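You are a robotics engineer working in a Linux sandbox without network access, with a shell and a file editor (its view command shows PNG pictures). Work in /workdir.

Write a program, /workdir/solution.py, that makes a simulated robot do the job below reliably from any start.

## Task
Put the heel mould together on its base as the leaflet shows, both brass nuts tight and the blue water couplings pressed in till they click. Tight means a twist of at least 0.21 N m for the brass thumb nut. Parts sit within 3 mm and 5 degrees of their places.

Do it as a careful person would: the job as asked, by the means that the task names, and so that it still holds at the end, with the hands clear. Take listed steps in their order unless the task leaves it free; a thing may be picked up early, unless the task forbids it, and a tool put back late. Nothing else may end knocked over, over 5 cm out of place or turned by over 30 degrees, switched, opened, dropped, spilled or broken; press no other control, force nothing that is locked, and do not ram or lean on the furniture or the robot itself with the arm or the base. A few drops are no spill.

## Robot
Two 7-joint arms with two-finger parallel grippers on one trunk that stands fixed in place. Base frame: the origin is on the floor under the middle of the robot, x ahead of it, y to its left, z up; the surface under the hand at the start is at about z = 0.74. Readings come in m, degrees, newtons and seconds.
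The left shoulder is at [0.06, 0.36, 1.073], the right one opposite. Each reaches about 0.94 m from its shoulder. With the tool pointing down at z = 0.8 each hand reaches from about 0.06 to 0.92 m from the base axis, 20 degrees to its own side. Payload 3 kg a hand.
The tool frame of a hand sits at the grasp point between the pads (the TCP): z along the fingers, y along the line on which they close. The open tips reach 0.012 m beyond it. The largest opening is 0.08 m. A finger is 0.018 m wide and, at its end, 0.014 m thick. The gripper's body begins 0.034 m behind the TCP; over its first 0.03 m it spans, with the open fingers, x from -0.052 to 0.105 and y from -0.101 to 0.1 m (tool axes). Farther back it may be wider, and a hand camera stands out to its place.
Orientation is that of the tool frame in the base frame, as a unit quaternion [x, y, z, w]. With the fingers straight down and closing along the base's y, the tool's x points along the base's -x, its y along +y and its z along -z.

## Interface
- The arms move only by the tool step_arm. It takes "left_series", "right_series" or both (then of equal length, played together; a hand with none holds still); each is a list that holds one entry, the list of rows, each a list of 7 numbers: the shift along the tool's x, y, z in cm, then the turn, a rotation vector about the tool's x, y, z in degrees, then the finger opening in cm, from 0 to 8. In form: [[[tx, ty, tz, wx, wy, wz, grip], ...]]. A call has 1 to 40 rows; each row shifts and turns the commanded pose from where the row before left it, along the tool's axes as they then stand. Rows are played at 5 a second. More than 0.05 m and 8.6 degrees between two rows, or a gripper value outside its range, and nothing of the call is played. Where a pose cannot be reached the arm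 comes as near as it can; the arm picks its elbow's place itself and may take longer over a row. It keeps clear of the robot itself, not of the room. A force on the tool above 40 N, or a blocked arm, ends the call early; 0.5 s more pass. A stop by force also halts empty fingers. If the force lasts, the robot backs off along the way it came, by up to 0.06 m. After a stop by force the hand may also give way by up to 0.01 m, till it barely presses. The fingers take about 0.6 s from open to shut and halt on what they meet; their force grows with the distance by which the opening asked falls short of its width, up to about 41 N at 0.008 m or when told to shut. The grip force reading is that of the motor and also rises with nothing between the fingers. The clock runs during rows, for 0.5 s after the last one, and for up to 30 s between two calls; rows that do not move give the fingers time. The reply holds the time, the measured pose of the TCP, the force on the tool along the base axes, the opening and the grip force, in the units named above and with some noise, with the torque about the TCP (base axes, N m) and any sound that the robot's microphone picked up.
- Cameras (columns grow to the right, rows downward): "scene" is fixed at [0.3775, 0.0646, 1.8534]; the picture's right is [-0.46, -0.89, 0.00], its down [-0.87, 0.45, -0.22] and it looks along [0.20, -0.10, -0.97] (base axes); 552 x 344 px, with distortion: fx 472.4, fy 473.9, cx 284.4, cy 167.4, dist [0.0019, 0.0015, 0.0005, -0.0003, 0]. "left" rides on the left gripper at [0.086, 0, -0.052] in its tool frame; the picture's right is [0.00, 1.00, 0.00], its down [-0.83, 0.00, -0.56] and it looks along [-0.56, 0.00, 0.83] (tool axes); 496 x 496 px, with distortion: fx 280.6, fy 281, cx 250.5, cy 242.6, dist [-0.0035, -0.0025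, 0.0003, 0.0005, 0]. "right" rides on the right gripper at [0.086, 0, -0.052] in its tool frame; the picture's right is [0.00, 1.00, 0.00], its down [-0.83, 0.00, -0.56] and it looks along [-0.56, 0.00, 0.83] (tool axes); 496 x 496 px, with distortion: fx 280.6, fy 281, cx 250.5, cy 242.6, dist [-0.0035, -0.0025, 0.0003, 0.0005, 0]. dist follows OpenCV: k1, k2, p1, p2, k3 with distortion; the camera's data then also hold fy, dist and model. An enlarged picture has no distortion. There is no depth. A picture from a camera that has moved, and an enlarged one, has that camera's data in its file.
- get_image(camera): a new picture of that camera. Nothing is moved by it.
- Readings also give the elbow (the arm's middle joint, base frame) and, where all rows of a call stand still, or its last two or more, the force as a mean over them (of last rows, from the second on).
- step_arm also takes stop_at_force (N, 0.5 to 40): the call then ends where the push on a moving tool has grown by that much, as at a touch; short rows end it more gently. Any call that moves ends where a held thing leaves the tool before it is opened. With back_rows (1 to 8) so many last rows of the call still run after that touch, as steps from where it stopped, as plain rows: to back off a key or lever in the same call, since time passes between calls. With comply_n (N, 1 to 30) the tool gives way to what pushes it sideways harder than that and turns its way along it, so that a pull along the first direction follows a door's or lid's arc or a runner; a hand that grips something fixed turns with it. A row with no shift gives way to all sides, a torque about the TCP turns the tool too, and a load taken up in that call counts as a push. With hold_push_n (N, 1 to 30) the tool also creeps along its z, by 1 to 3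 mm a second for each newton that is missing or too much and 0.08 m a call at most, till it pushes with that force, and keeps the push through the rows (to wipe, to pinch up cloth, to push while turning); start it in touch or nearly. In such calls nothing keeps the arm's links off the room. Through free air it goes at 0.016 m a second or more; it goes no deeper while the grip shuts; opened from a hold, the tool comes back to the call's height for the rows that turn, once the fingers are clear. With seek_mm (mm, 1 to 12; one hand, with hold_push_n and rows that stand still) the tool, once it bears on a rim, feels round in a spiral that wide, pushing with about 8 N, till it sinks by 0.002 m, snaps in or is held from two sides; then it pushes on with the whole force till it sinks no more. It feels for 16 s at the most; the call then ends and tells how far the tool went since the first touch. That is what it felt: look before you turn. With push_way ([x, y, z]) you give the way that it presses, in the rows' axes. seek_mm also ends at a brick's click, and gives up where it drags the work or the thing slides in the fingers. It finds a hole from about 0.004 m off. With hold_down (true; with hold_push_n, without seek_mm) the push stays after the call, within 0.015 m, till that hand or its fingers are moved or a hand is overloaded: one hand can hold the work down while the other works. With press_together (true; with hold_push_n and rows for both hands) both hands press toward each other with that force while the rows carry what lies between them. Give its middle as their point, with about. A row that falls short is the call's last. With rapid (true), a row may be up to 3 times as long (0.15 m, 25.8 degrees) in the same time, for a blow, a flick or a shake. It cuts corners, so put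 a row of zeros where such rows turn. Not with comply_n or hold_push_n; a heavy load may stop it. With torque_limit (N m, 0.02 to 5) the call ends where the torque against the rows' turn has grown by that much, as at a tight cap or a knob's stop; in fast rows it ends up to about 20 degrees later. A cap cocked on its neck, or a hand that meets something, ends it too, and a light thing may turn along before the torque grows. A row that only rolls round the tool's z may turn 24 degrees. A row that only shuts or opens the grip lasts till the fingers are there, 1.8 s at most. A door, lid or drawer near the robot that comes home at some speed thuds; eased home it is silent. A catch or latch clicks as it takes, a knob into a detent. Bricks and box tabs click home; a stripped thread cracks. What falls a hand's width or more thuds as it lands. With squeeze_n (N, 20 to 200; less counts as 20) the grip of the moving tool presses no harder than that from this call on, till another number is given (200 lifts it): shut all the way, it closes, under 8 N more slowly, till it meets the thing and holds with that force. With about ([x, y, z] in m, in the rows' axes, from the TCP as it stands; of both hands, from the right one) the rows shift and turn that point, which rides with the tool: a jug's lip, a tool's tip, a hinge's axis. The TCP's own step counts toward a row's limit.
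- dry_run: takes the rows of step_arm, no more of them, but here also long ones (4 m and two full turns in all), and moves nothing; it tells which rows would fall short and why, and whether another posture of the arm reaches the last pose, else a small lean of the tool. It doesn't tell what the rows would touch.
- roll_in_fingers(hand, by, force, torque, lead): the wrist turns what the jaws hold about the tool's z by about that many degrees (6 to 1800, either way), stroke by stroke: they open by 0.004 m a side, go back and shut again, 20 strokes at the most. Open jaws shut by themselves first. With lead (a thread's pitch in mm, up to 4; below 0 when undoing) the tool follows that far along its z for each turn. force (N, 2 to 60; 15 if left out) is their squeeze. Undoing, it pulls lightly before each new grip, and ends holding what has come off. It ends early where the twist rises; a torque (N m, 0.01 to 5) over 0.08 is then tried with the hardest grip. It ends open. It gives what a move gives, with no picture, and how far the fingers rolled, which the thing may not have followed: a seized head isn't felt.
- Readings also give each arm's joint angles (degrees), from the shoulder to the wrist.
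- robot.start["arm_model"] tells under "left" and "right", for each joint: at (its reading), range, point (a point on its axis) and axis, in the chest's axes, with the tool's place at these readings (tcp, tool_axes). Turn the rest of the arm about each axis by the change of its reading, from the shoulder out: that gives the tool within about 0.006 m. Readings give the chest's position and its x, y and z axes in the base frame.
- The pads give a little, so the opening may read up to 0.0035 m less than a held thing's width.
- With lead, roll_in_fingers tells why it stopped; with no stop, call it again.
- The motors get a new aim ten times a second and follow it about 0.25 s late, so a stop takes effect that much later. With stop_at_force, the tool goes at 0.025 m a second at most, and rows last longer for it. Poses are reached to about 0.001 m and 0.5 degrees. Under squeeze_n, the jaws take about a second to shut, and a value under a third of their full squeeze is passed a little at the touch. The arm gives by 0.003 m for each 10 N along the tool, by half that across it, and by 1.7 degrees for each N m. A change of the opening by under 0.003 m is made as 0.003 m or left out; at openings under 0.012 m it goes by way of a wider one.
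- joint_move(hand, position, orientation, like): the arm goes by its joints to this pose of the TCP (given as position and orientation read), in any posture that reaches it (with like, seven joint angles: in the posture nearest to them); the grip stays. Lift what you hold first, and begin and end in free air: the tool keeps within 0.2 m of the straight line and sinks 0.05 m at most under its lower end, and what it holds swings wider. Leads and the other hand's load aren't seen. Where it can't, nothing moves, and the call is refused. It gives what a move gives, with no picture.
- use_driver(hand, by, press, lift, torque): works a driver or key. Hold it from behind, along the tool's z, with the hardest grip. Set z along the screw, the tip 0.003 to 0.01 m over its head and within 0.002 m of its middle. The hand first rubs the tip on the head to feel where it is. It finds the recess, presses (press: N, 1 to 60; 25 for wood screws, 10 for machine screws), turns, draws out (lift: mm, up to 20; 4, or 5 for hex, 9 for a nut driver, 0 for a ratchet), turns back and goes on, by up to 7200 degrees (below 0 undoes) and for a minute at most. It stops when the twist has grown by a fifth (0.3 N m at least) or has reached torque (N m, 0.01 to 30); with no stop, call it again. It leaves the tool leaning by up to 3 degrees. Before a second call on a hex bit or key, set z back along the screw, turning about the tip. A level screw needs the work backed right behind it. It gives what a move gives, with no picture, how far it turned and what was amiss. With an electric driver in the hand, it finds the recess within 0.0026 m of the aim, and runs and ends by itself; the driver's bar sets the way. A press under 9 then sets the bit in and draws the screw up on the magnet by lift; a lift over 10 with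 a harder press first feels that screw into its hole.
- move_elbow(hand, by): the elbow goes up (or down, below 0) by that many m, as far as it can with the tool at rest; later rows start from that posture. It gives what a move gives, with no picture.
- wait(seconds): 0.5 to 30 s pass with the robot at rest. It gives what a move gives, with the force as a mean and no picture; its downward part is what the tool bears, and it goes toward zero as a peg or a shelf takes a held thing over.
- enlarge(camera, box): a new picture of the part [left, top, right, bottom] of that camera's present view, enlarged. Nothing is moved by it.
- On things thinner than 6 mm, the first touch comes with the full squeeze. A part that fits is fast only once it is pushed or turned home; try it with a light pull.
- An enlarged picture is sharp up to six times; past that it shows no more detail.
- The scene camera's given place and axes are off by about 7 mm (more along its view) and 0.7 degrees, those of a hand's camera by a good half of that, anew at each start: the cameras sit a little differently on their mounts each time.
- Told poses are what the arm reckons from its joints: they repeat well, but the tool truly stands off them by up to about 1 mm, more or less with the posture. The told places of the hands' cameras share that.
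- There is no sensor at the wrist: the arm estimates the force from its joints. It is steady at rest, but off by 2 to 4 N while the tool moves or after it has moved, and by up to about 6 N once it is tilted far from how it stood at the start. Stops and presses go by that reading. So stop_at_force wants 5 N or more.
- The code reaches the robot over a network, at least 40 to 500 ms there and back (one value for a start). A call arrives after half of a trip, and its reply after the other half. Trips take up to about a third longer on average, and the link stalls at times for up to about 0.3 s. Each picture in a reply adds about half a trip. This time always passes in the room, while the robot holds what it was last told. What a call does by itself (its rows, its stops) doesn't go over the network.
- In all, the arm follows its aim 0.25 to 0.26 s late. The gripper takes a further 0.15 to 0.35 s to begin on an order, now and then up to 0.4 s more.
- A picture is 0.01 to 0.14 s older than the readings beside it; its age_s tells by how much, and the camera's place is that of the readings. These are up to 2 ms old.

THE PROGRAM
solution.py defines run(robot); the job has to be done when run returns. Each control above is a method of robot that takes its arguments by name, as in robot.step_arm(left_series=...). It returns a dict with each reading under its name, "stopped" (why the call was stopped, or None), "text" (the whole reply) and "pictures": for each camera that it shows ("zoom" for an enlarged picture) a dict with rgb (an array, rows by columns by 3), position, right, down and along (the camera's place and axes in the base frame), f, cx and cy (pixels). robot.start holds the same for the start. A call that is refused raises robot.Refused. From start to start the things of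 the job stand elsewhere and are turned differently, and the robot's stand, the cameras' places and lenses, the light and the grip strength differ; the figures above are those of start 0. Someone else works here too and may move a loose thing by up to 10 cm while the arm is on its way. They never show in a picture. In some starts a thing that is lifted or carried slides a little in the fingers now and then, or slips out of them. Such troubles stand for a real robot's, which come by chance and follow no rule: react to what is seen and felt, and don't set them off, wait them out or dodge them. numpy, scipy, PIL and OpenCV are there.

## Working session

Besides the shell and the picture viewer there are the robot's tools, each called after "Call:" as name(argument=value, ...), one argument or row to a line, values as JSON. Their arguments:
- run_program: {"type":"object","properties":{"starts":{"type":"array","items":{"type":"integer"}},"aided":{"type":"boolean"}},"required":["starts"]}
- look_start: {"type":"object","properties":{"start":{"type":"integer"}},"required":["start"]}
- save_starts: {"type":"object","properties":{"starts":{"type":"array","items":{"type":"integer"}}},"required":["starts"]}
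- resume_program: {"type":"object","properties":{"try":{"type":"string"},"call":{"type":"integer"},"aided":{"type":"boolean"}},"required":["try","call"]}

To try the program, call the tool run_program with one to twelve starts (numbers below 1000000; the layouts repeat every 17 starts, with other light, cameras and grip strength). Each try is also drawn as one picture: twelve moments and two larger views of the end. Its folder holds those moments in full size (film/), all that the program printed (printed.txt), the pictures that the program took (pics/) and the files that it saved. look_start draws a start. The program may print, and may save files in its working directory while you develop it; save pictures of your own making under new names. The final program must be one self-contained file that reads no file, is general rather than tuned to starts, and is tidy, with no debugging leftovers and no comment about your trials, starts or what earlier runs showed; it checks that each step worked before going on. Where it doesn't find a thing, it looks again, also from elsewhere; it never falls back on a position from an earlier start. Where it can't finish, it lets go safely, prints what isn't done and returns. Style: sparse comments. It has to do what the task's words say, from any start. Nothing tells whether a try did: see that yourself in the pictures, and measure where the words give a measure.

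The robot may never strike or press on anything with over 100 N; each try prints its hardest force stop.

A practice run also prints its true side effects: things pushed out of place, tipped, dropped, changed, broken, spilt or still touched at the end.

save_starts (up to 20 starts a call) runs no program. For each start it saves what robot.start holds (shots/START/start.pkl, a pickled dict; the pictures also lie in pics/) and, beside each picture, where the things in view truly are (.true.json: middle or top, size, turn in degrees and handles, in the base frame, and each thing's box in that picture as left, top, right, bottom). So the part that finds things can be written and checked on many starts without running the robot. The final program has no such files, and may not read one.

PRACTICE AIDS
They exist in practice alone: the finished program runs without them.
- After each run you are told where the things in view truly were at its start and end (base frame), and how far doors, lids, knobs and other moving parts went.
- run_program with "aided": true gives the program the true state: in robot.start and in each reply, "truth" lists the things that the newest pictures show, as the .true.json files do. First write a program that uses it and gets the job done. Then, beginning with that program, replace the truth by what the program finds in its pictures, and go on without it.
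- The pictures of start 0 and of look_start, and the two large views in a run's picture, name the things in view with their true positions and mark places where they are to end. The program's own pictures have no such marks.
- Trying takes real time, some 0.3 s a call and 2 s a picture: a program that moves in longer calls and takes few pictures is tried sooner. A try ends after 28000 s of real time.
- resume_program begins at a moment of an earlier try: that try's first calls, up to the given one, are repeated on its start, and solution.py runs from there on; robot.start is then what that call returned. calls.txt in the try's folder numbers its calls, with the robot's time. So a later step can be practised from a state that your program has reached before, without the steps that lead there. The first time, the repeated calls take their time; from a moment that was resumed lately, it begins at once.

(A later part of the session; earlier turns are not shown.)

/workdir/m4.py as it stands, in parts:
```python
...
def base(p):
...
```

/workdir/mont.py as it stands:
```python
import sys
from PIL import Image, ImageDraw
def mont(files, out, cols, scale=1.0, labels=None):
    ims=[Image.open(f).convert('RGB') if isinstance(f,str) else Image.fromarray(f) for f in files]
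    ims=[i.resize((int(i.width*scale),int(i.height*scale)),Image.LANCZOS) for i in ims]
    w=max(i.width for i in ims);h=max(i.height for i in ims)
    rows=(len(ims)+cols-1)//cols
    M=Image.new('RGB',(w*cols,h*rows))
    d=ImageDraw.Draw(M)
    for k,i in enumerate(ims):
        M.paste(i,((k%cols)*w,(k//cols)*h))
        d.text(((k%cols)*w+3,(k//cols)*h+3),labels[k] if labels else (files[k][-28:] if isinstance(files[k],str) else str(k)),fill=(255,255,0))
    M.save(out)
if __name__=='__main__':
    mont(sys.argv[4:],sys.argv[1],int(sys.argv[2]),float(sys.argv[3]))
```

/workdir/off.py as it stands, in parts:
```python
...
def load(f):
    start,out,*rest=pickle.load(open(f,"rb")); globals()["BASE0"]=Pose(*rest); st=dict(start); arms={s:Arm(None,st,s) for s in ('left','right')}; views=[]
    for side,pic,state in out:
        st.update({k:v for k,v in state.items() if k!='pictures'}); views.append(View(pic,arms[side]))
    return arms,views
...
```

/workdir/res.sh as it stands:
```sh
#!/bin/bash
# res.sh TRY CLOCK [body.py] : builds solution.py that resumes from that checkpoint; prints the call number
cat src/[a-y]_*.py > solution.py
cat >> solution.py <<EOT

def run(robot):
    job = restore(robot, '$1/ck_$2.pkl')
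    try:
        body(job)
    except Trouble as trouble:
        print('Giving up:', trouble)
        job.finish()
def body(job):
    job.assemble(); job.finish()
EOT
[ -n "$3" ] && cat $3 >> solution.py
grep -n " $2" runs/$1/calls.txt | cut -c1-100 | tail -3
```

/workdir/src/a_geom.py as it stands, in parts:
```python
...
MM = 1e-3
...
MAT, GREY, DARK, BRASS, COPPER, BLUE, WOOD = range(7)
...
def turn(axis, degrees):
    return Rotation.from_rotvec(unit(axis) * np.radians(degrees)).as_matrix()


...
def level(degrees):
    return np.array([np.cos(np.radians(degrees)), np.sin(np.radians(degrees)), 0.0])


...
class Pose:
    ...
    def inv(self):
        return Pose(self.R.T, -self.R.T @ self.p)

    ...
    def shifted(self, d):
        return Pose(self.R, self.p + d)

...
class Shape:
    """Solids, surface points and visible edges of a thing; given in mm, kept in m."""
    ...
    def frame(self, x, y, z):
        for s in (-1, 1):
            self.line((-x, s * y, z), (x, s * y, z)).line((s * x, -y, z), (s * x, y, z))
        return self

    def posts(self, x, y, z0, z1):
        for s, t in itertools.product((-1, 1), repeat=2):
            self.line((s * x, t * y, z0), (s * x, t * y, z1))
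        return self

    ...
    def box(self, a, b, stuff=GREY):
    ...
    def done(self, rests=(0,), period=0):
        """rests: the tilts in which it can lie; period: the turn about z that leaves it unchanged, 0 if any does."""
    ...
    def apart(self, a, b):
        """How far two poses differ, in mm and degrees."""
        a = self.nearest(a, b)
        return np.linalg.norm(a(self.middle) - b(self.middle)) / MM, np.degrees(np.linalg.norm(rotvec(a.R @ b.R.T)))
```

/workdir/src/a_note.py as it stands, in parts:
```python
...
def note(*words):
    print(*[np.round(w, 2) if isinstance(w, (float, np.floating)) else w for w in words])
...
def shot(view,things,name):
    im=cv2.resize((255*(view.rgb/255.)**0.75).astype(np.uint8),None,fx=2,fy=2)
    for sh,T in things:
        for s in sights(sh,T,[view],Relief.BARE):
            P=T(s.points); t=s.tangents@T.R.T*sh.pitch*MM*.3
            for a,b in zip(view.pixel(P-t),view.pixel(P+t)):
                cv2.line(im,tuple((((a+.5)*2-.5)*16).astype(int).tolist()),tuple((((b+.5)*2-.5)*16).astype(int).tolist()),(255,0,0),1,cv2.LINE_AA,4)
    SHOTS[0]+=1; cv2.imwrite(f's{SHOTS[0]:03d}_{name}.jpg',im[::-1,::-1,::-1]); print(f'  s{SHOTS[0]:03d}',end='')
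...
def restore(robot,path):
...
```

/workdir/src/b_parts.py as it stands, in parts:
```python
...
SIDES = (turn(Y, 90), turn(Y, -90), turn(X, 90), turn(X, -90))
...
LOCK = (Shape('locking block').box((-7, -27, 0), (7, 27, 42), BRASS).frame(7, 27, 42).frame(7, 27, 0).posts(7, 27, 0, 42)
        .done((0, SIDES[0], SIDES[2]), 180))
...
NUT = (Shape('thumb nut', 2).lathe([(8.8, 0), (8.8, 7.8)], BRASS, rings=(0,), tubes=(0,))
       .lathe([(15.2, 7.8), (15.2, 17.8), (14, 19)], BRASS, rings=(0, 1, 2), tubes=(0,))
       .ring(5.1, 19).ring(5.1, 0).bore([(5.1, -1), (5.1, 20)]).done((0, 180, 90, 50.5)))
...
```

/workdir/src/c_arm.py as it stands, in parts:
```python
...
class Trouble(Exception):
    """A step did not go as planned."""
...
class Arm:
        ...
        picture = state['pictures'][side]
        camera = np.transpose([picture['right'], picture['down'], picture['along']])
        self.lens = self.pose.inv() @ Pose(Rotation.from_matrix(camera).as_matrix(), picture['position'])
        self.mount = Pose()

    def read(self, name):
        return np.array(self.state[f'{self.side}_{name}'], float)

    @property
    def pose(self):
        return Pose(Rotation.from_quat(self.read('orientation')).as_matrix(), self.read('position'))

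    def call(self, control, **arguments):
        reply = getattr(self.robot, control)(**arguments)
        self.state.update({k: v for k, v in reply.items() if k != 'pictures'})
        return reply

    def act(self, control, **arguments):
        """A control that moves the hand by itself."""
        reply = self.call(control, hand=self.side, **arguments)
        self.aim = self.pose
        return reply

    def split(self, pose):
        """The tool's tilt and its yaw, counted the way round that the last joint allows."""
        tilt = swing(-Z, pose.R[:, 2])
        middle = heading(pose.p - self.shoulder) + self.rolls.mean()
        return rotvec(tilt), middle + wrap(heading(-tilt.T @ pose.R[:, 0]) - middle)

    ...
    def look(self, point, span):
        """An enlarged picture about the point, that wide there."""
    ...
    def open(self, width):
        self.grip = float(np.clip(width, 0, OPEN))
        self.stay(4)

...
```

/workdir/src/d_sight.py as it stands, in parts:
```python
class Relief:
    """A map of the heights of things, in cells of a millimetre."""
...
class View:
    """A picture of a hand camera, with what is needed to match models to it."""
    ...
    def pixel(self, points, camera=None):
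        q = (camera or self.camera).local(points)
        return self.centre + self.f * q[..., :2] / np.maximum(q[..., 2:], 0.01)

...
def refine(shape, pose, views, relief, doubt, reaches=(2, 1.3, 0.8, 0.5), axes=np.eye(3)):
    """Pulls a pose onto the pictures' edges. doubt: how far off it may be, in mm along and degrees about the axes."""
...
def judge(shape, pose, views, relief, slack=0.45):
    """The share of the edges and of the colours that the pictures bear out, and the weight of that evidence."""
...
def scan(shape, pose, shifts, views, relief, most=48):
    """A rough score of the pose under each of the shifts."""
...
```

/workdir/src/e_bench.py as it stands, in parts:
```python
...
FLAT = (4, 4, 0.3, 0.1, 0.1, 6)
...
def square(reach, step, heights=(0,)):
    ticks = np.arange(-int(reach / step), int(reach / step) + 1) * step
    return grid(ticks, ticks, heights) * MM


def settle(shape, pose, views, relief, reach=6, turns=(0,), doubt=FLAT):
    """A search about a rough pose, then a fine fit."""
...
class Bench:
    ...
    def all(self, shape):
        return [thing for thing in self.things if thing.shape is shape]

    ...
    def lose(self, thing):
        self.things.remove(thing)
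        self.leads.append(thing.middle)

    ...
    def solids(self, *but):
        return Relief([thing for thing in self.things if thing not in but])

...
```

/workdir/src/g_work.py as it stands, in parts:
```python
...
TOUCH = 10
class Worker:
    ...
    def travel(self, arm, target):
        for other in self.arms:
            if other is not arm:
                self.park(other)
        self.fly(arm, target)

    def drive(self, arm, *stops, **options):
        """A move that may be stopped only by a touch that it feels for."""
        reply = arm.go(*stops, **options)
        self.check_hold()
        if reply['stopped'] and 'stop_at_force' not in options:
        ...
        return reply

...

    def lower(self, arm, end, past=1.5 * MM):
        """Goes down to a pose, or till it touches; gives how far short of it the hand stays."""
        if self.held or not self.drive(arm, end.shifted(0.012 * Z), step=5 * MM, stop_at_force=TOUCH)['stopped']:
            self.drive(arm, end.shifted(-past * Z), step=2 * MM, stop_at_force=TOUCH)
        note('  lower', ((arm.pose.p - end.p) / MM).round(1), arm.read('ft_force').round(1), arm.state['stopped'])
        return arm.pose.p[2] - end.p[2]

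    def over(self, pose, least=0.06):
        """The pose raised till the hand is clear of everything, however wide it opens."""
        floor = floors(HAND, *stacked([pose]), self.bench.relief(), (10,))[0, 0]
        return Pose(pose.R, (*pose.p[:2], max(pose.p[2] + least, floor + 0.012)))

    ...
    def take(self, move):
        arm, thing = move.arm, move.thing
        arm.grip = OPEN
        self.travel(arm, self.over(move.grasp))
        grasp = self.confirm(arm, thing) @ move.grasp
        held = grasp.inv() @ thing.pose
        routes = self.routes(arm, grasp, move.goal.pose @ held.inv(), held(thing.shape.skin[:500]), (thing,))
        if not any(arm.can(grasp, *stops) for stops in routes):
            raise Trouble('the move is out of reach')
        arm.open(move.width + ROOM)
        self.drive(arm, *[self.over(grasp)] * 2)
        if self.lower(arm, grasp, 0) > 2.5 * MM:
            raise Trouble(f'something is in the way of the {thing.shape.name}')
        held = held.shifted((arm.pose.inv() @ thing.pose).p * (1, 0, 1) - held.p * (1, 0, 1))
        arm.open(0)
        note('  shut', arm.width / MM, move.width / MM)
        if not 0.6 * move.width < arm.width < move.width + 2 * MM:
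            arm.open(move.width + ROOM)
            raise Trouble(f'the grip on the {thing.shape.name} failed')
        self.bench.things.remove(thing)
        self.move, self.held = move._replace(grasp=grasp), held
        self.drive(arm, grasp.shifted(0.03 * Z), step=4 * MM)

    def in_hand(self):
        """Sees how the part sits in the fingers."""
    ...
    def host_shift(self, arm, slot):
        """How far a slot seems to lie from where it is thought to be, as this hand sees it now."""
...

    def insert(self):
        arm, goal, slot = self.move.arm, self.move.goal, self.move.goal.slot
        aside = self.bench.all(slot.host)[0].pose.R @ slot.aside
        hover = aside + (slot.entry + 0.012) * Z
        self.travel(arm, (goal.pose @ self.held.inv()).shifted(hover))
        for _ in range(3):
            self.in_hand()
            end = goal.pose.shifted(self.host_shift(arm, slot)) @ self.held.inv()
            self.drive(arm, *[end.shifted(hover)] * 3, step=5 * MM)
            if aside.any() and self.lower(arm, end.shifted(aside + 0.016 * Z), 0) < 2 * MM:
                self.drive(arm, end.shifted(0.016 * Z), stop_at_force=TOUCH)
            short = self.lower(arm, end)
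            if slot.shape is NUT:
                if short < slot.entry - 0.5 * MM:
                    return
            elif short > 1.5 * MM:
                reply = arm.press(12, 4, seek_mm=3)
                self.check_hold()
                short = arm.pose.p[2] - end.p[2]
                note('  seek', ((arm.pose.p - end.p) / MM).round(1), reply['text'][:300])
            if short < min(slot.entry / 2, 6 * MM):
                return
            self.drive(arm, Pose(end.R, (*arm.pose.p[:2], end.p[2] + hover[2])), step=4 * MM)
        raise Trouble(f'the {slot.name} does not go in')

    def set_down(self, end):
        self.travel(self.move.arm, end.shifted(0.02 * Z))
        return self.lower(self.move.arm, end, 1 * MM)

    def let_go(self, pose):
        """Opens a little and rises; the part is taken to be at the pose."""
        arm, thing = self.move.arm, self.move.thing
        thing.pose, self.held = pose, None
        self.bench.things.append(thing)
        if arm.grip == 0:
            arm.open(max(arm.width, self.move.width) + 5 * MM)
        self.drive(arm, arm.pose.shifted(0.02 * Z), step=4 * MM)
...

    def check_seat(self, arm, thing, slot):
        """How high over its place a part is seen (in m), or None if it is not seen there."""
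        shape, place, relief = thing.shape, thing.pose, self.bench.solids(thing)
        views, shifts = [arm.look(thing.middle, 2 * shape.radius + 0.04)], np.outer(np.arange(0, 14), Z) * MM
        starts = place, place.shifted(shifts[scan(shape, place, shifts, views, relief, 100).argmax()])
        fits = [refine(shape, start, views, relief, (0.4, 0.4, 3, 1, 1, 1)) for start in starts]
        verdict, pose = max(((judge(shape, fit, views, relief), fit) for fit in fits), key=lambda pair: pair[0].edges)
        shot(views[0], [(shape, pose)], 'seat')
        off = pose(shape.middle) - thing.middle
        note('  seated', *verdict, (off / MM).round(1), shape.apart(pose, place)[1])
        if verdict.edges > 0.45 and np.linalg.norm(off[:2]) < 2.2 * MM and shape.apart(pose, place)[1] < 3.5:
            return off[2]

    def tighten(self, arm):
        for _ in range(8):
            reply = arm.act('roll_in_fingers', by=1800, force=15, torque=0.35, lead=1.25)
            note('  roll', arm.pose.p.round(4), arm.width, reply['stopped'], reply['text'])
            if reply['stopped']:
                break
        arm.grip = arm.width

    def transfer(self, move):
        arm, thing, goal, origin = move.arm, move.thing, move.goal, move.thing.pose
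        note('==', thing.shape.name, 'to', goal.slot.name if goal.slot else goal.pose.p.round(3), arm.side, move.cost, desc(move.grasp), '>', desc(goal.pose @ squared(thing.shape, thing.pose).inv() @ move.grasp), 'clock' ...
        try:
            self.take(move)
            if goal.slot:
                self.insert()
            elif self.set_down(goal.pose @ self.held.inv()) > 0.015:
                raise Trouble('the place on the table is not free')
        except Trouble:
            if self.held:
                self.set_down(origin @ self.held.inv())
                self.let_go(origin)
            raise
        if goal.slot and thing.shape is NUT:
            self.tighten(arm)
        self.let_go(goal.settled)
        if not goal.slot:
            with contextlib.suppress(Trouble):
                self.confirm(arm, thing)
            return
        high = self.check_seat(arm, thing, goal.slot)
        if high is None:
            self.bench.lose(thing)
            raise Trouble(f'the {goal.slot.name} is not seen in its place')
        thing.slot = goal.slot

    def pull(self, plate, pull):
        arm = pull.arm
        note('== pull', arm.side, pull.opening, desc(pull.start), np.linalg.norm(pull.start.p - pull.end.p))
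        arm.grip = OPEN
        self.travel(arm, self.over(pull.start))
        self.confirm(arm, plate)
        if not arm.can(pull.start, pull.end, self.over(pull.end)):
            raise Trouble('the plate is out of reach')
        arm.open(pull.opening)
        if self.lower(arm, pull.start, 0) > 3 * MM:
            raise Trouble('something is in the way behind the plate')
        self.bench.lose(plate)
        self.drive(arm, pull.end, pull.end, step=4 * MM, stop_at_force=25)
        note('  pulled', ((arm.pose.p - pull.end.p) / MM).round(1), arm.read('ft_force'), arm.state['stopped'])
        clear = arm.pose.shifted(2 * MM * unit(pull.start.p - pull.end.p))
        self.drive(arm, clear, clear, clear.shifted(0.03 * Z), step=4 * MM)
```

```bash
cd /workdir; cat > lg.sh <<'EOF'
#!/bin/bash
# compact log
grep -v '^left_\|^right_\|^chest\|^clock' runs/$1/printed.txt | sed -e 's/stopped in row [0-9]* ([a-z]* hand): the force on the tool changed.*/TOUCH/' -e 's/  */ /g' -e 's/\[ /[/g' | cut -c1-${W:-170}
EOF
chmod +x lg.sh; ./lg.sh 016_start34 | grep -v '^found\|^ no\|pillar?' | head -130
```

```text
calibrate 19 19 [2.8 3.7 1.1 -6.8 -4.3 -2.8 -0.3 0.3 0.3 2.4 5.8 -2.9 -3.1 2.6
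 4.9 0.3 -0.3 -0. ] 0.1
== locking block to [0.302 0.036 0.74 ] left 2.75 yaw -31 lean 15 z 46.1 > yaw -16 lean 15 z 46.0 clock 84.1
 s001 confirm 0.83 0.99 10.86 0.7 0.08
 lower [0.3 0.4 0.4] [-1.9 -0.8 1.4] None
 shut 53.8 54.0
 lower [0.6 -0. 0.2] [-0.1 0.1 2.9] None
 s002 confirm 0.78 0.99 10.46 1.41 0.19
 identify 0.81 0.99 10.97
CK ck_151.0.pkl real 157
== core pin to [0.476 0.05 0.74 ] right 1.55 yaw -30 lean 0 z 20.3 > yaw -0 lean 0 z 20.4 clock 151.0
 s003 confirm 0.88 0.92 9.05 0.8 0.01
 lower [0.1 0.2 -0.2] [0.3 -0.7 1.1] None
 shut 14.9 15.8
 lower [-0. 0.8 -0.4] [-0.4 -0.9 1.1] None
 s004 confirm 0.9 0.93 9.41 0.55 0.01
CK ck_187.2.pkl real 186
== pull left 0.08 yaw -180 lean 25 z 17.6 0.05
 s005 confirm 0.93 0.99 22.85 0.79 0.15
 lower [-0.2 0.6 1. ] [-2.3 -1.4 4.5] None
 pulled [1.9 0.8 3.7] [2.4 -0.4 4.8] None
CK ck_213.3.pkl real 208
CK ck_229.7.pkl real 223
== cover plate to [0.312 -0.196 0.74 ] left 2.79 yaw -90 lean 0 z 17.2 > yaw -60 lean 0 z 16.8 clock 229.7
 s006 confirm 0.93 0.99 24.05 0.61 0.02
 lower [-0.2 -0.2 -0.3] [-0.5 -0.2 1.4] None
 shut 51.8 52.0
 lower [0.3 -0.1 0.5] [-0.4 -1.7 -0.1] None
 s007 confirm 0.93 0.99 23.92 0.36 0.21
CK ck_268.1.pkl real 258
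== core pin to core pin at -32 mm right 2.07 yaw 120 lean 0 z 29.3 > yaw -30 lean -0 z 35.4 clock 268.1
 s008 confirm 0.92 0.91 9.52 0.57 0.01
 lower [0.4 0.1 0.4] [0.9 -0.9 1.2] None
 shut 14.4 15.8
 s009 in hand 0.82 0.91 5.99 [-0.7 -0.7 -0.4] [-0.1 0. -0. ]
 s010 host 0.81 0.92 21.24 [0. -0.2 -0. ]
 lower [1.4 0.2 14.4] [0.1 -1. 1. ] TOUCH
 seek [-1.5 0.7 0.4] clock: 311.1
 s011 seated 0.88 0.94 8.15 [-0.2 -0.1 -0.3] 0.27
CK ck_317.3.pkl real 304
== core pin to core pin at +32 mm left 2.37 yaw -45 lean 0 z 29.7 > yaw -29 lean 0 z 35.4 clock 317.3
 s012 confirm 0.93 0.97 10.06 0.28 0.01
 lower [-0. -0.5 0.3] [-2.2 -2.5 -0.9] None
 shut 13.9 15.8
 s013 in hand 0.92 0.98 7.43 [-0. -0.4 0.3] [-0. -0.2 0. ]
 s014 host 0.83 0.98 22.59 [-0.6 0. 0.4]
 lower [0.5 -0.3 -0.2] [-3.1 0. 4.1] None
 s015 seated 0.91 0.98 8.69 [-0.1 -0. -0.2] 0.11
CK ck_354.1.pkl real 338
== cavity block to cavity block at -18 mm left 0.45 yaw -66 lean 0 z 49.4 > yaw -90 lean -0 z 68.6 clock 354.1
 s016 confirm 0.92 0.99 14.55 0.34 0.05
 lower [-0.1 0. -0.5] [-0.6 -1.4 1.5] None
 shut 53.8 54.0
 s017 in hand 0.9 0.99 13.6 [0. -0.4 0.2] [-0.1 0.1 0. ]
 s018 host 0.76 0.98 17.44 [-0.8 0.9 0.3]
 lower [0.3 -0.1 0.7] [-2.1 -1. 3.4] None
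 s019 seated 0.89 0.99 12.63 [-0.2 0.4 0.9] 0.32
CK ck_387.0.pkl real 374
== cavity block to cavity block at +18 mm right 0.84 yaw 144 lean 0 z 48.3 > yaw 90 lean 0 z 68.6 clock 387.0
 s020 confirm 0.82 0.99 12.69 0.25 0.49
 lower [0. 0.1 -0.6] [0.7 -0.3 1. ] None
 shut 53.8 54.0
 s021 in hand 0.73 0.99 10.57 [0.4 -0.4 -0.4] [-0.1 -0.2 0. ]
 s022 host 0.72 0.97 13.12 [0.6 -0.6 -0. ]
 lower [0.3 -0.3 0.4] [-1.6 -0.8 5.1] None
 s023 seated 0.86 0.99 10.59 [0.6 -0.2 0.3] 1.1
CK ck_426.5.pkl real 414
== cavity block to cavity block at -47 mm right 1.89 yaw 135 lean 0 z 44.9 > yaw 90 lean -0 z 64.1 clock 426.5
 s024 confirm 0.9 0.99 14.09 1.49 0.34
 lower [0.3 0.6 0. ] [0. -1.1 1.6] None
 shut 54.0 54.0
 s025 in hand 0.94 0.99 14.71 [0. -0.9 -1.1] [0.1 -0.1 -0. ]
 s026 host 0.7 0.91 15.68 [0.8 -0.5 -0.2]
 lower [1.1 1.1 0.8] [0.1 -0.4 0.2] None
 lower [0.3 -0. 10.3] [-0.3 -1.1 -0.7] TOUCH
 seek [-0.8 -9.2 0.6] clock: 470.2
 s027 seated 0.46 0.78 3.32 [0.1 -0. 0.8] 1.07
CK ck_476.5.pkl real 481
== cavity block to [0.476 0.05 0.74 ] right 4.67 yaw 41 lean 0 z 56.1 > yaw -4 lean 0 z 56.1 clock 476.5
 s028 confirm 0.83 0.99 12.87 0.26 0.21
 lower [0.1 -0.1 0.8] [0.6 -0.4 1. ] None
 shut 53.8 54.0
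 lower [1.5 0.4 -0.2] [0.2 -1.5 1.3] None
 s029 confirm 0.92 0.99 14.55 0.86 0.26
CK ck_507.1.pkl real 513
== cavity block to cavity block at +47 mm left 0.66 yaw -4 lean 0 z 48.8 > yaw -90 lean 0 z 68.6 clock 507.1
 s030 confirm 0.84 0.99 13.08 0.68 0.07
 lower [-1.1 -0.3 0. ] [-0.9 -1.3 1.2] None
 shut 53.8 54.0
 s031 in hand 0.95 0.99 14.55 [-0. -0.3 -0.6] [-0. 0.1 0. ]
 s032 host 0.76 0.96 18.26 [-0.7 0.4 0.1]
 lower [-0.2 -0.6 0.3] [0.2 -1.9 -0.8] None
 lower [0.2 -0.6 0.8] [-1.5 -2.2 2.9] None
 s033 seated 0.81 0.99 12.52 [-0.4 0.2 1.1] 0.26
CK ck_549.1.pkl real 555
== locking block to locking block at -69 mm right 2.7 yaw 165 lean 0 z 34.2 > yaw 90 lean 0 z 54.1 clock 549.1
 s034 confirm 0.84 0.92 10.83 0.46 0.04
 lower [1.2 0.7 0.3] [-0.1 -1.1 0.5] None
 shut 54.0 54.0
 s035 in hand 0.85 0.99 10.66 [-3. -0.3 1.5] [0. -2.2 -0.1]
 s036 host 0.72 0.92 15.74 [0.7 -0.2 -0.3]
 lower [0.5 0.5 34.9] [0.2 -1.2 -2. ] TOUCH
 lower [1.2 -1.2 50.7] [0.2 -1.2 -2.5] TOUCH
 seek [4. -2.4 49.8] clock: 600.5
 s037 in hand 0.84 0.99 10.36 [-1.6 0.6 -0.4] [-0.1 -1.1 -0. ]
 s038 host 0.69 0.93 15.19 [0.6 -0.3 -0.3]
 lower [1.2 0.5 33.9] [0.1 -1.4 -1.6] TOUCH
 lower [1.1 -1.3 50. ] [1.1 -1.5 -2.4] TOUCH
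 seek [-0.1 -4.5 49.3] clock: 624.2
 s039 in hand 0.85 0.99 10.69 [0.3 -0.2 -1.3] [-0.1 -2.3 -0.1]
 s040 host 0.72 0.92 15.69 [0.7 -0.3 -0.3]
 lower [0.3 -0.4 34.6] [0.3 -0.7 -2.7] TOUCH
 lower [0.3 -2.1 50.5] [0.3 -1. -3.1] TOUCH
 seek [0.2 -4.6 49.5] clock: 648.1
 lower [-1.7 -3.8 -2. ] [-0.3 -1.4 -2. ] None
Retrying: the locking block at -69 mm does not go in
CK ck_662.4.pkl real 714
== locking block to locking block at -69 mm right 2.74 yaw -15 lean 0 z 34.2 > yaw 90 lean -0 z 54.1 clock 662.4
 s041 confirm 0.84 0.93 10.85 5.65 0.62
Retrying: the locking block lies otherwise than thought
CK ck_670.0.pkl real 721
== locking block to locking block at -69 mm right 4.19 yaw 165 lean 0 z 33.9 > yaw 90 lean -0 z 54.1 clock 670.0
 s042 confirm 0.87 0.92 11.29 0.75 1.08
 lower [-0.6 -0.1 -0.1] [0.6 -1.4 0.4] None
 shut 54.0 54.0
 s043 in hand 0.83 0.99 10.48 [-1.8 -0.3 0.9] [-0.3 -2.4 0.3]
 s044 host 0.67 0.92 14.32 [0.5 -0.6 -0.3]
 lower [-0. -0.1 35.3] [-0.3 -1.1 -1.3] TOUCH
 lower [0.4 -1.8 51.3] [-0.2 -1. -1.6] TOUCH
 seek [3.4 -1.2 50.4] clock: 716.0
```

```bash
cd /workdir && cat > mv.sh <<'EOF'
#!/bin/bash
# mv.sh TRY cols scale n n n : montage of debug shots
d=$1; c=$2; k=$3; shift 3; f=""
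for n in "$@"; do f="$f $(ls runs/$d/s$(printf %03d $n)_*)"; done
python3 mont.py v/a.png $c $k $f
EOF
chmod +x mv.sh; ./mv.sh 016_start34 3 0.5 25 26 27 34 35 36; ./lg.sh 016_start34 | grep -A12 'block at +69' | head -60
```

```text
== locking block to locking block at +69 mm left 4.29 yaw -12 lean 25 z 38.1 > yaw -90 lean 25 z 58.3 clock 786.4
 s050 confirm 0.81 0.99 10.93 0.68 1.52
 lower [0.3 0.3 0.4] [-0.9 0.7 1.9] None
 shut 54.0 54.0
 s051 in hand 0.8 0.99 10.0 [-1.3 -0.3 0.1] [-0.1 -2.6 0.1]
 s052 host 0.74 0.96 15.69 [-0.5 0.3 0.2]
 lower [-0.5 0.5 1. ] [0.4 -0.4 0.1] None
 lower [-0.4 -1.4 0.7] [-0.6 -4.4 2.6] None
 s053 seated 0.9 0.99 10.81 [-0.5 0.2 0.9] 0.47
CK ck_831.5.pkl real 938
== locking block to [0.322 0.038 0.74 ] right 1.66 yaw 147 lean 0 z 33.9 > yaw -3 lean -0 z 34.1 clock 831.5
 s054 confirm 0.81 0.95 10.0 1.54 0.2
 lower [0. -0.1 0.5] [-0.2 -0.3 1.1] None
```

View /workdir/v/a.png

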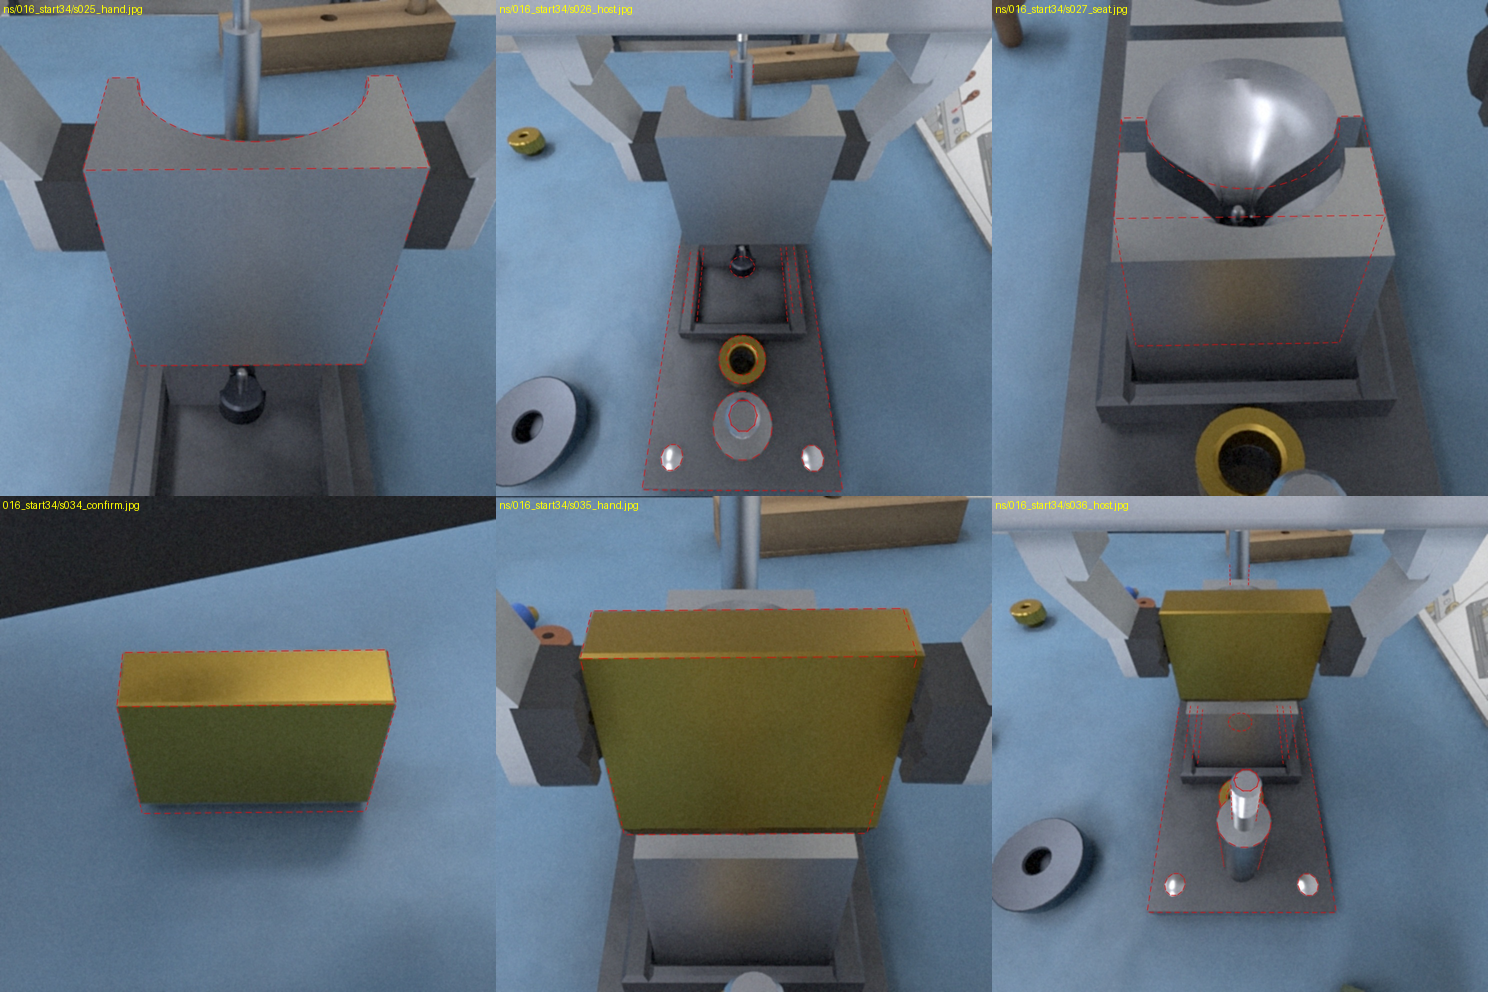

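```bash
cd /workdir && python3 - <<'EOF'
import cv2,numpy as np,glob
from mont import mont
a=cv2.imread('runs/016_start34/s035_hand.jpg'); b=cv2.imread('runs/016_start34/s051_hand.jpg'); c=cv2.imread('runs/016_start34/s050_confirm.jpg')
ims=[a[180:360,130:400],a[560:740,190:460],b[::2,::2],c[::2,::2]]
ims=[cv2.resize(i,None,fx=2,fy=2,interpolation=cv2.INTER_CUBIC) if k<2 else i for k,i in enumerate(ims)]
mont([i[...,::-1].copy() for i in ims],'v/a.png',2,1.0)
EOF
cat meas.py | head -40; cat runs/016_start34/pics/$(ls runs/016_start34/pics | head -1)
```

```text
import sys,pickle,glob
exec(open('src/a_geom.py').read())
from mont import mont
STEPS=np.r_[0.5,1,1.7,2.6,np.arange(4,130,2.)]*MM
class V:
    def __init__(s,f):
        r=pickle.load(open(f,'rb')); p=r['pictures']['zoom']; s.name=f.split('/')[-1]; s.r=r
        s.rgb=p['rgb']; s.L=cv2.GaussianBlur(np.log(p['rgb'].astype(np.float32)+14),(0,0),1.0)
        s.told=Pose(Rotation.from_matrix(np.array([p['right'],p['down'],p['along']]).T).as_matrix(),p['position']); s.f=p['f']; s.c=np.array([p['cx'],p['cy']])
        s.cam=s.told
    def proj(s,P,cam=None):
        q=(cam or s.cam).local(P); return s.c+s.f*q[...,:2]/q[...,2:]
def visible(v,sh,T):
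    eye=T.local(v.cam.p); P,Tn=sh.outline(eye)
    ray=P[:,None]+unit(eye-P)[:,None]*STEPS[None,:,None]
    ok=~sh.inside(ray,0.15*MM).any(1)
    u=v.proj(T(P)); t=v.proj(T(P+Tn*1e-4))-u
    ok&=(u>6).all(1)&(u<490).all(1)
    t=unit(t); return ok,u,np.c_[-t[:,1],t[:,0]],t
def match(v,sh,T,reach):
    ok,u,n,t=visible(v,sh,T)
    i=np.flatnonzero(ok); u,n,t=u[i],n[i],t[i]
    if len(i)==0: return i,u,n,np.zeros(0)
    R=max(2,reach*v.f/np.linalg.norm(T.p-v.cam.p)); k=int(R)+2; s=np.arange(-k,k+1)
    pr=0
    for o in (-1.5,0,1.5):
        g=(u[:,None]+n[:,None]*s[None,:,None]+t[:,None]*o).astype(np.float32)
        pr=pr+cv2.remap(v.L,g[...,0],g[...,1],cv2.INTER_LINEAR,borderMode=cv2.BORDER_REPLICATE)/3
    g=np.linalg.norm(pr[:,2:]-pr[:,:-2],axis=2)/2; s=s[1:-1]
    pk=(g[:,1:-1]>=g[:,2:])&(g[:,1:-1]>g[:,:-2])
    sc=np.minimum(g[:,1:-1],0.1)*pk*np.exp(-0.5*(s[1:-1]/(0.7*R))**2)
    j=sc.argmax(1)+1; a=np.arange(len(i)); m,c,p=g[a,j-1],g[a,j],g[a,j+1]
    off=s[j]+np.clip(0.5*(m-p)/np.minimum(m-2*c+p,-1e-9),-.5,.5)
    w=np.clip((c-0.012)/0.04,0,1)*(sc.max(1)>0)
    return i,u+n*off[:,None],n,w
def draw(v,sh,T):
    ok,u,n,t=visible(v,sh,T); im=cv2.resize((255*(v.rgb/255.)**0.7).astype(np.uint8),None,fx=2,fy=2)
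    for a,b in zip(u[ok],t[ok]):
        a=(a+.25)*2; cv2.line(im,tuple(((a-b*3)*16).astype(int)),tuple(((a+b*3)*16).astype(int)),(255,0,0),1,cv2.LINE_AA,4)
    return im[::-1,::-1].copy()
{"position": [0.5255, 0.2029, 1.1548], "right": [-0.0011, 1.0, 0.0001], "down": [0.8271, 0.0008, 0.5621], "along": [0.5621, 0.0007, -0.8271], "f": 280.6, "cx": 250.5, "cy": 242.6, "fy": 281.0, "dist": [-0.0035, -0.0025, 0.0003, 0.0005, 0], "model": "radial", "age_s": 0.054}
```

View /workdir/v/a.png

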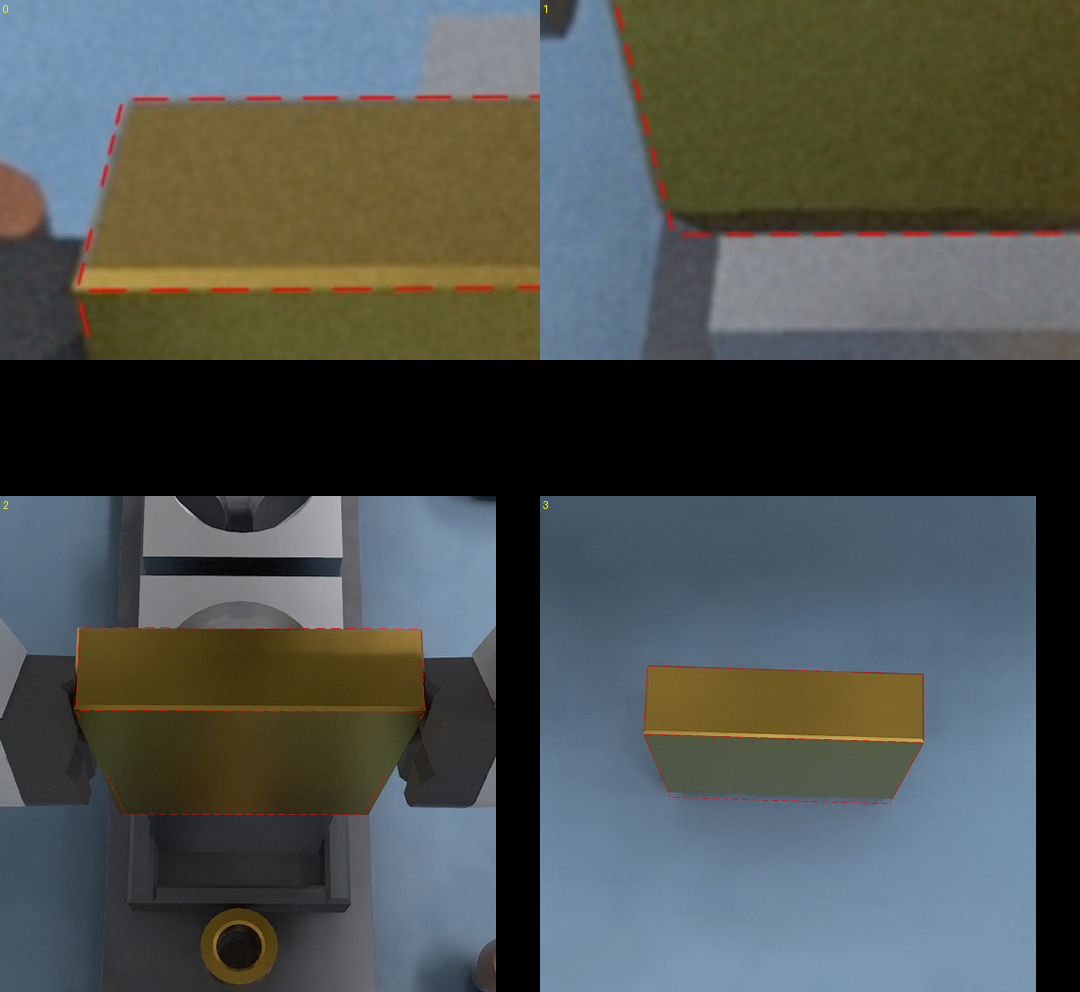

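```bash
cd /workdir && cat >> off.py <<'EOF'
from PIL import Image
def ck(path):
    return restore(None,path)
def zooms(tr,t0,t1=1e9):
    return [int(l.split()[0]) for l in open(f'runs/{tr}/calls.txt') if 'enlarge' in l and t0<float(l.split()[1])<t1]
def pic(tr,n,arm,width=.08):
    p=json.load(open(f'runs/{tr}/pics/{n:03d}_zoom.json')); p['rgb']=np.array(Image.open(f'runs/{tr}/pics/{n:03d}_zoom.png').convert('RGB'))
    arm.state[arm.side+'_gripper_width']=width; return View(p,arm)
EOF
cat > m6.py <<'EOF'
exec(open('off.py').read())
tr='016_start34'
def lock(h,i,c):
    s=Shape('l',1.5).box((-7,-27,h),(7,27,42-c),BRASS).box((i-7,i-27,0),(7-i,27-i,h),BRASS).box((c-7,c-27,42-c),(7-c,27-c,42),BRASS)
    return s.frame(7,27,h).frame(7,27,42-c).posts(7,27,h,42-c).frame(7-i,27-i,0).frame(7-c,27-c,42).done((0,),180)
data=[]
for t,a,pos in (('549.1',1,None),('786.4',0,None)):
    job=ck(f'{tr}/ck_{t}.pkl'); n=zooms(tr,float(t)+.01)[:2]; arm=job.arms[a]
    v=pic(tr,n[0],arm); th=min(job.bench.all(LOCK),key=lambda t:np.linalg.norm(v.pixel(t.middle)-248)); data.append((v,th.pose,FLAT))
    v=pic(tr,n[1],arm,.054); k=1 if a==0 else -1
    data.append((v,job.bench.base.pose@Pose(turn(Z,90),(0,k*.0708,.084)),(3,3,3,.3,.3,1)))
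for h,i,c in [(h,i,.6) for h in (2,3,4,5,6) for i in (1,1.5,2,2.5)]+[(4,2,c) for c in (.4,.8,1)]:
    s=lock(h,i,c); out=[]
    for v,T,d in data:
        T2=refine(s,settle(s,T,[v],Relief.BARE,3,doubt=d),[v],Relief.BARE,d,(1,.5,.3,.2)); out.append(judge(s,T2,[v],Relief.BARE,.15).edges)
    print(h,i,c,np.round(out,2),round(sum(out),2))
EOF
python3 m6.py
```

```text
Traceback (most recent call last):
  File "/workdir/m6.py", line 9, in <module>
    v=pic(tr,n[0],arm); th=min(job.bench.all(LOCK),key=lambda t:np.linalg.norm(v.pixel(t.middle)-248)); data.append((v,th.pose,FLAT))
  File "<string>", line 42, in pic
FileNotFoundError: [Errno 2] No such file or directory: 'runs/016_start34/pics/322_zoom.json'
```

```bash
cd /workdir && ls runs/016_start34/pics | grep png | tr '\n' ' ' | cut -c1-1500; ls runs/016_start34/pics | wc -l; du -sh runs/016_start34; df -h . | tail -1
```

```text
000_left.png 000_right.png 000_scene.png 006_zoom.png 007_zoom.png 010_zoom.png 011_zoom.png 015_zoom.png 016_zoom.png 019_zoom.png 020_zoom.png 024_zoom.png 025_zoom.png 028_zoom.png 029_zoom.png 033_zoom.png 034_zoom.png 037_zoom.png 038_zoom.png 042_zoom.png 043_zoom.png 046_zoom.png 047_zoom.png 053_zoom.png 054_zoom.png 058_zoom.png 059_zoom.png 062_zoom.png 063_zoom.png 067_zoom.png 068_zoom.png 071_zoom.png 072_zoom.png 076_zoom.png 077_zoom.png 080_zoom.png 081_zoom.png 085_zoom.png 086_zoom.png 089_zoom.png 090_zoom.png 097_zoom.png 115_zoom.png 122_zoom.png 139_zoom.png 145_zoom.png 156_zoom.png 161_zoom.png 167_zoom.png 184_zoom.png 190_zoom.png 201_zoom.png 202_zoom.png 211_zoom.png 217_zoom.png 228_zoom.png 229_zoom.png 236_zoom.png 239_zoom.png 250_zoom.png 251_zoom.png 259_zoom.png 264_zoom.png 275_zoom.png 276_zoom.png 284_zoom.png 287_zoom.png 297_zoom.png 298_zoom.png 310_zoom.png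 313_zoom.png 329_zoom.png 334_zoom.png 345_zoom.png 346_zoom.png 355_zoom.png 361_zoom.png 371_zoom.png 372_zoom.png 379_zoom.png 380_zoom.png 386_zoom.png 387_zoom.png 403_zoom.png 406_zoom.png 417_zoom.png 418_zoom.png 424_zoom.png 425_zoom.png 432_zoom.png 433_zoom.png 449_zoom.png 454_zoom.png 465_zoom.png 466_zoom.png 475_zoom.png 480_zoom.png 496_zoom.png 499_zoom.png 510_zoom.png 511_zoom.png 517_zoom.png 518_zoom.png 525_zoom.png 526_zoom.png 541_zoom.png 548_zoom.png 559_zoom.png 560_zoom.png 566_zoom.png 567_zoom.png 574_zoom.png 575_zoom.png 594_zoom.png 604_zoom.png 605
316
86M	runs/016_start34
/dev/vda        252G  2.9G   79G   4% /
```

```bash
cd /workdir && python3 - <<'EOF'
s=open('off.py').read()
s=s.replace("""    return [int(l.split()[0]) for l in open(f'runs/{tr}/calls.txt') if 'enlarge' in l and t0<float(l.split()[1])<t1]""",
"""    ns=sorted(int(os.path.basename(f).split('_')[0]) for f in glob.glob(f'runs/{tr}/pics/*_zoom.png')); ts=[float(l.split()[1]) for l in open(f'runs/{tr}/calls.txt') if 'enlarge' in l][-len(ns):]
    return [n for n,t in zip(ns,ts) if t0<t<t1]""")
open('off.py','w').write(s)
EOF
sed -i 's/float(t)+.01/float(t)+.2/' m6.py; python3 m6.py
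```

```text
2 1 0.6 [0.74 0.73 0.55 0.79] 2.81
2 1.5 0.6 [0.76 0.77 0.55 0.72] 2.8
2 2 0.6 [0.76 0.87 0.55 0.72] 2.9
2 2.5 0.6 [0.76 0.74 0.55 0.72] 2.77
3 1 0.6 [0.7  0.74 0.68 0.75] 2.88
3 1.5 0.6 [0.65 0.71 0.64 0.83] 2.82
3 2 0.6 [0.68 0.75 0.64 0.83] 2.9
3 2.5 0.6 [0.73 0.66 0.64 0.83] 2.86
4 1 0.6 [0.78 0.73 0.69 0.74] 2.95
4 1.5 0.6 [0.74 0.73 0.67 0.81] 2.95
4 2 0.6 [0.77 0.85 0.71 0.81] 3.14
4 2.5 0.6 [0.83 0.8  0.71 0.75] 3.09
5 1 0.6 [0.71 0.67 0.6  0.69] 2.68
5 1.5 0.6 [0.65 0.7  0.65 0.74] 2.73
5 2 0.6 [0.66 0.76 0.6  0.75] 2.77
5 2.5 0.6 [0.74 0.71 0.6  0.76] 2.81
6 1 0.6 [0.71 0.66 0.6  0.64] 2.61
6 1.5 0.6 [0.65 0.7  0.56 0.75] 2.66
6 2 0.6 [0.68 0.77 0.51 0.72] 2.68
6 2.5 0.6 [0.74 0.73 0.51 0.73] 2.71
4 2 0.4 [0.74 0.8  0.79 0.86] 3.2
4 2 0.8 [0.71 0.6  0.56 0.71] 2.58
4 2 1 [0.71 0.62 0.51 0.68] 2.52
```

```bash
cd /workdir && python3 - <<'EOF'
p='/workdir/src/b_parts.py'; s=open(p).read()
old=s[s.index("LOCK = "):s.index("SEAT = ")]
s=s.replace(old,"""LOCK = (Shape('locking block').box((-7, -27, 4), (7, 27, 41.5), BRASS).frame(7, 27, 4).frame(7, 27, 41.5).posts(7, 27, 4, 41.5)
        .box((-5, -25, 0), (5, 25, 4), BRASS).frame(5, 25, 0).box((-6.5, -26.5, 41.5), (6.5, 26.5, 42), BRASS).frame(6.5, 26.5, 42)
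        .done((0, 180, SIDES[0], SIDES[2]), 180))
""")
open(p,'w').write(s)
p='/workdir/src/g_work.py'; s=open(p).read()
old=s[s.index("    def lower(self"):s.index("    def over(self")]
s=s.replace(old,'''    def lower(self, arm, end, past=0.0, force=TOUCH, first=()):
        """Goes down to a pose, or till it touches; gives how far short of it the hand stays."""
        n = max(0, int((arm.aim.p[2] - end.p[2] - 0.01) / (5 * MM))) * (not self.held)
        stops = [end.shifted((0.01 + 5 * MM * i) * Z) for i in range(n, -1, -1) if n]
        if not stops or not self.drive(arm, *stops, stop_at_force=force)['stopped']:
            self.drive(arm, *first, end.shifted(-past * Z), step=2 * MM, stop_at_force=force)
        note('  lower', ((arm.pose.p - end.p) / MM).round(1), arm.read('ft_force').round(1), arm.state['stopped'], arm.heard)
        return arm.pose.p[2] - end.p[2]

''')
s=s.replace("if self.lower(arm, grasp, 0) >","if self.lower(arm, grasp) >").replace("self.lower(arm, pull.start, 0)","self.lower(arm, pull.start)")
old=s[s.index("    def insert(self"):s.index("    def set_down(self")]
s=s.replace(old,'''    def insert(self):
        arm, goal, slot = self.move.arm, self.move.goal, self.move.goal.slot
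        aside = self.bench.all(slot.host)[0].pose.R @ slot.aside
        hover = aside + (slot.entry + 0.012) * Z
        self.travel(arm, (goal.settled @ self.held.inv()).shifted(hover))
        for radius in (1.5, 2.5, 1.5):
            self.in_hand()
            seat = goal.settled.shifted(self.host_shift(arm, slot)) @ self.held.inv()
            self.drive(arm, *[seat.shifted(hover)] * 3, step=5 * MM)
            gate = (0.017 if aside.any() else slot.entry + 3 * MM) * Z
            if self.lower(arm, seat.shifted(aside + gate)) < 2 * MM:
                arm.aim = arm.pose
                if self.feel_in(arm, seat.shifted(goal.pose.p - goal.settled.p), slot, seat.shifted(gate), radius * MM):
                    if aside.any():
                        self.drive(arm, Pose(seat.R, (*(seat.p - aside / 2)[:2], arm.pose.p[2] + MM)), step=MM, stop_at_force=TOUCH)
                    return
            self.drive(arm, Pose(seat.R, (*arm.pose.p[:2], seat.p[2] + hover[2])), step=4 * MM)
        raise Trouble(f'the {slot.name} does not go in')

    def feel_in(self, arm, end, slot, gate, radius):
        """Lowers the part; where it catches, pushes harder, then tries all round."""
        short = self.lower(arm, end, 1.5 * MM, first=[gate] * 2)
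        if slot.shape is NUT:
            return short < slot.entry - 0.5 * MM
        for degrees in (None, 0, 180, 60, 240, 120, 300):
            if short < 1.5 * MM:
                break
            if degrees is None:
                short = self.lower(arm, end, 3 * MM, 2 * TOUCH)
            else:
                aim = end.shifted(radius * level(degrees))
                self.drive(arm, arm.pose.shifted(4 * MM * Z), *[aim.shifted((short + 4 * MM) * Z)] * 2)
                short = self.lower(arm, aim, 2 * MM, 1.5 * TOUCH)
        return short < min(slot.entry / 2, 6 * MM)

''')
old=s[s.index("    def check_seat(self"):s.index("    def tighten(self")]
s=s.replace(old,'''    def check_seat(self, arm, thing):
        """Sees whether a part sits in the place given to it; if not, it is noted where it is, or lost."""
        shape, place, relief = thing.shape, thing.pose, self.bench.solids(thing)
        views, fits = [arm.look(thing.middle, 2 * shape.radius + 0.04)], []
        for shifts, doubt in ((np.zeros((1, 3)), (0.5, 0.5, 1)), (square(0, 1, range(28)), (0.4, 0.4, 3)), (square(12, 1.5), (3, 3, 0.4))):
            start = place.shifted(shifts[scan(shape, place, shifts, views, relief, 100).argmax()])
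            pose = refine(shape, start, views, relief, (*doubt, 1, 1, 1))
            fits.append((judge(shape, pose, views, relief).edges - 0.04 * len(fits), pose))
        edges, pose = max(fits, key=lambda fit: fit[0])
        shot(views[0], [(shape, pose)], 'seat')
        note('  seated', np.round([f[0] for f in fits], 2), ((pose(shape.middle) - thing.middle) / MM).round(1), shape.apart(pose, place)[1])
        shift, tilt = shape.apart(pose, place)
        if edges < 0.5:
            self.bench.lose(thing)
        elif shift > 2 or tilt > 3.5:
            thing.pose = pose
        else:
            return True

''')
old=s[s.index("        high = self.check_seat("):s.index("        thing.slot = goal.slot")]
s=s.replace(old,'''        if not self.check_seat(arm, thing):
            raise Trouble(f'the {goal.slot.name} is not seen in its place')
''')
s=s.replace("""reply['stopped'], reply['text'])""","""reply['stopped'], arm.heard)""")
open(p,'w').write(s)
p='/workdir/src/c_arm.py'; s=open(p).read()
s=s.replace("""    @property
    def width(self):""","""    @property
    def heard(self):
        return ' | '.join(l for l in self.state['text'].split('\\n') if not l.startswith(('left_', 'right_', 'chest', 'clock', 'stopped')))

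    @property
    def width(self):""")
open(p,'w').write(s)
EOF
./res.sh 016_start34 426.5
```

```text
249:249 426.5 s step_arm
```

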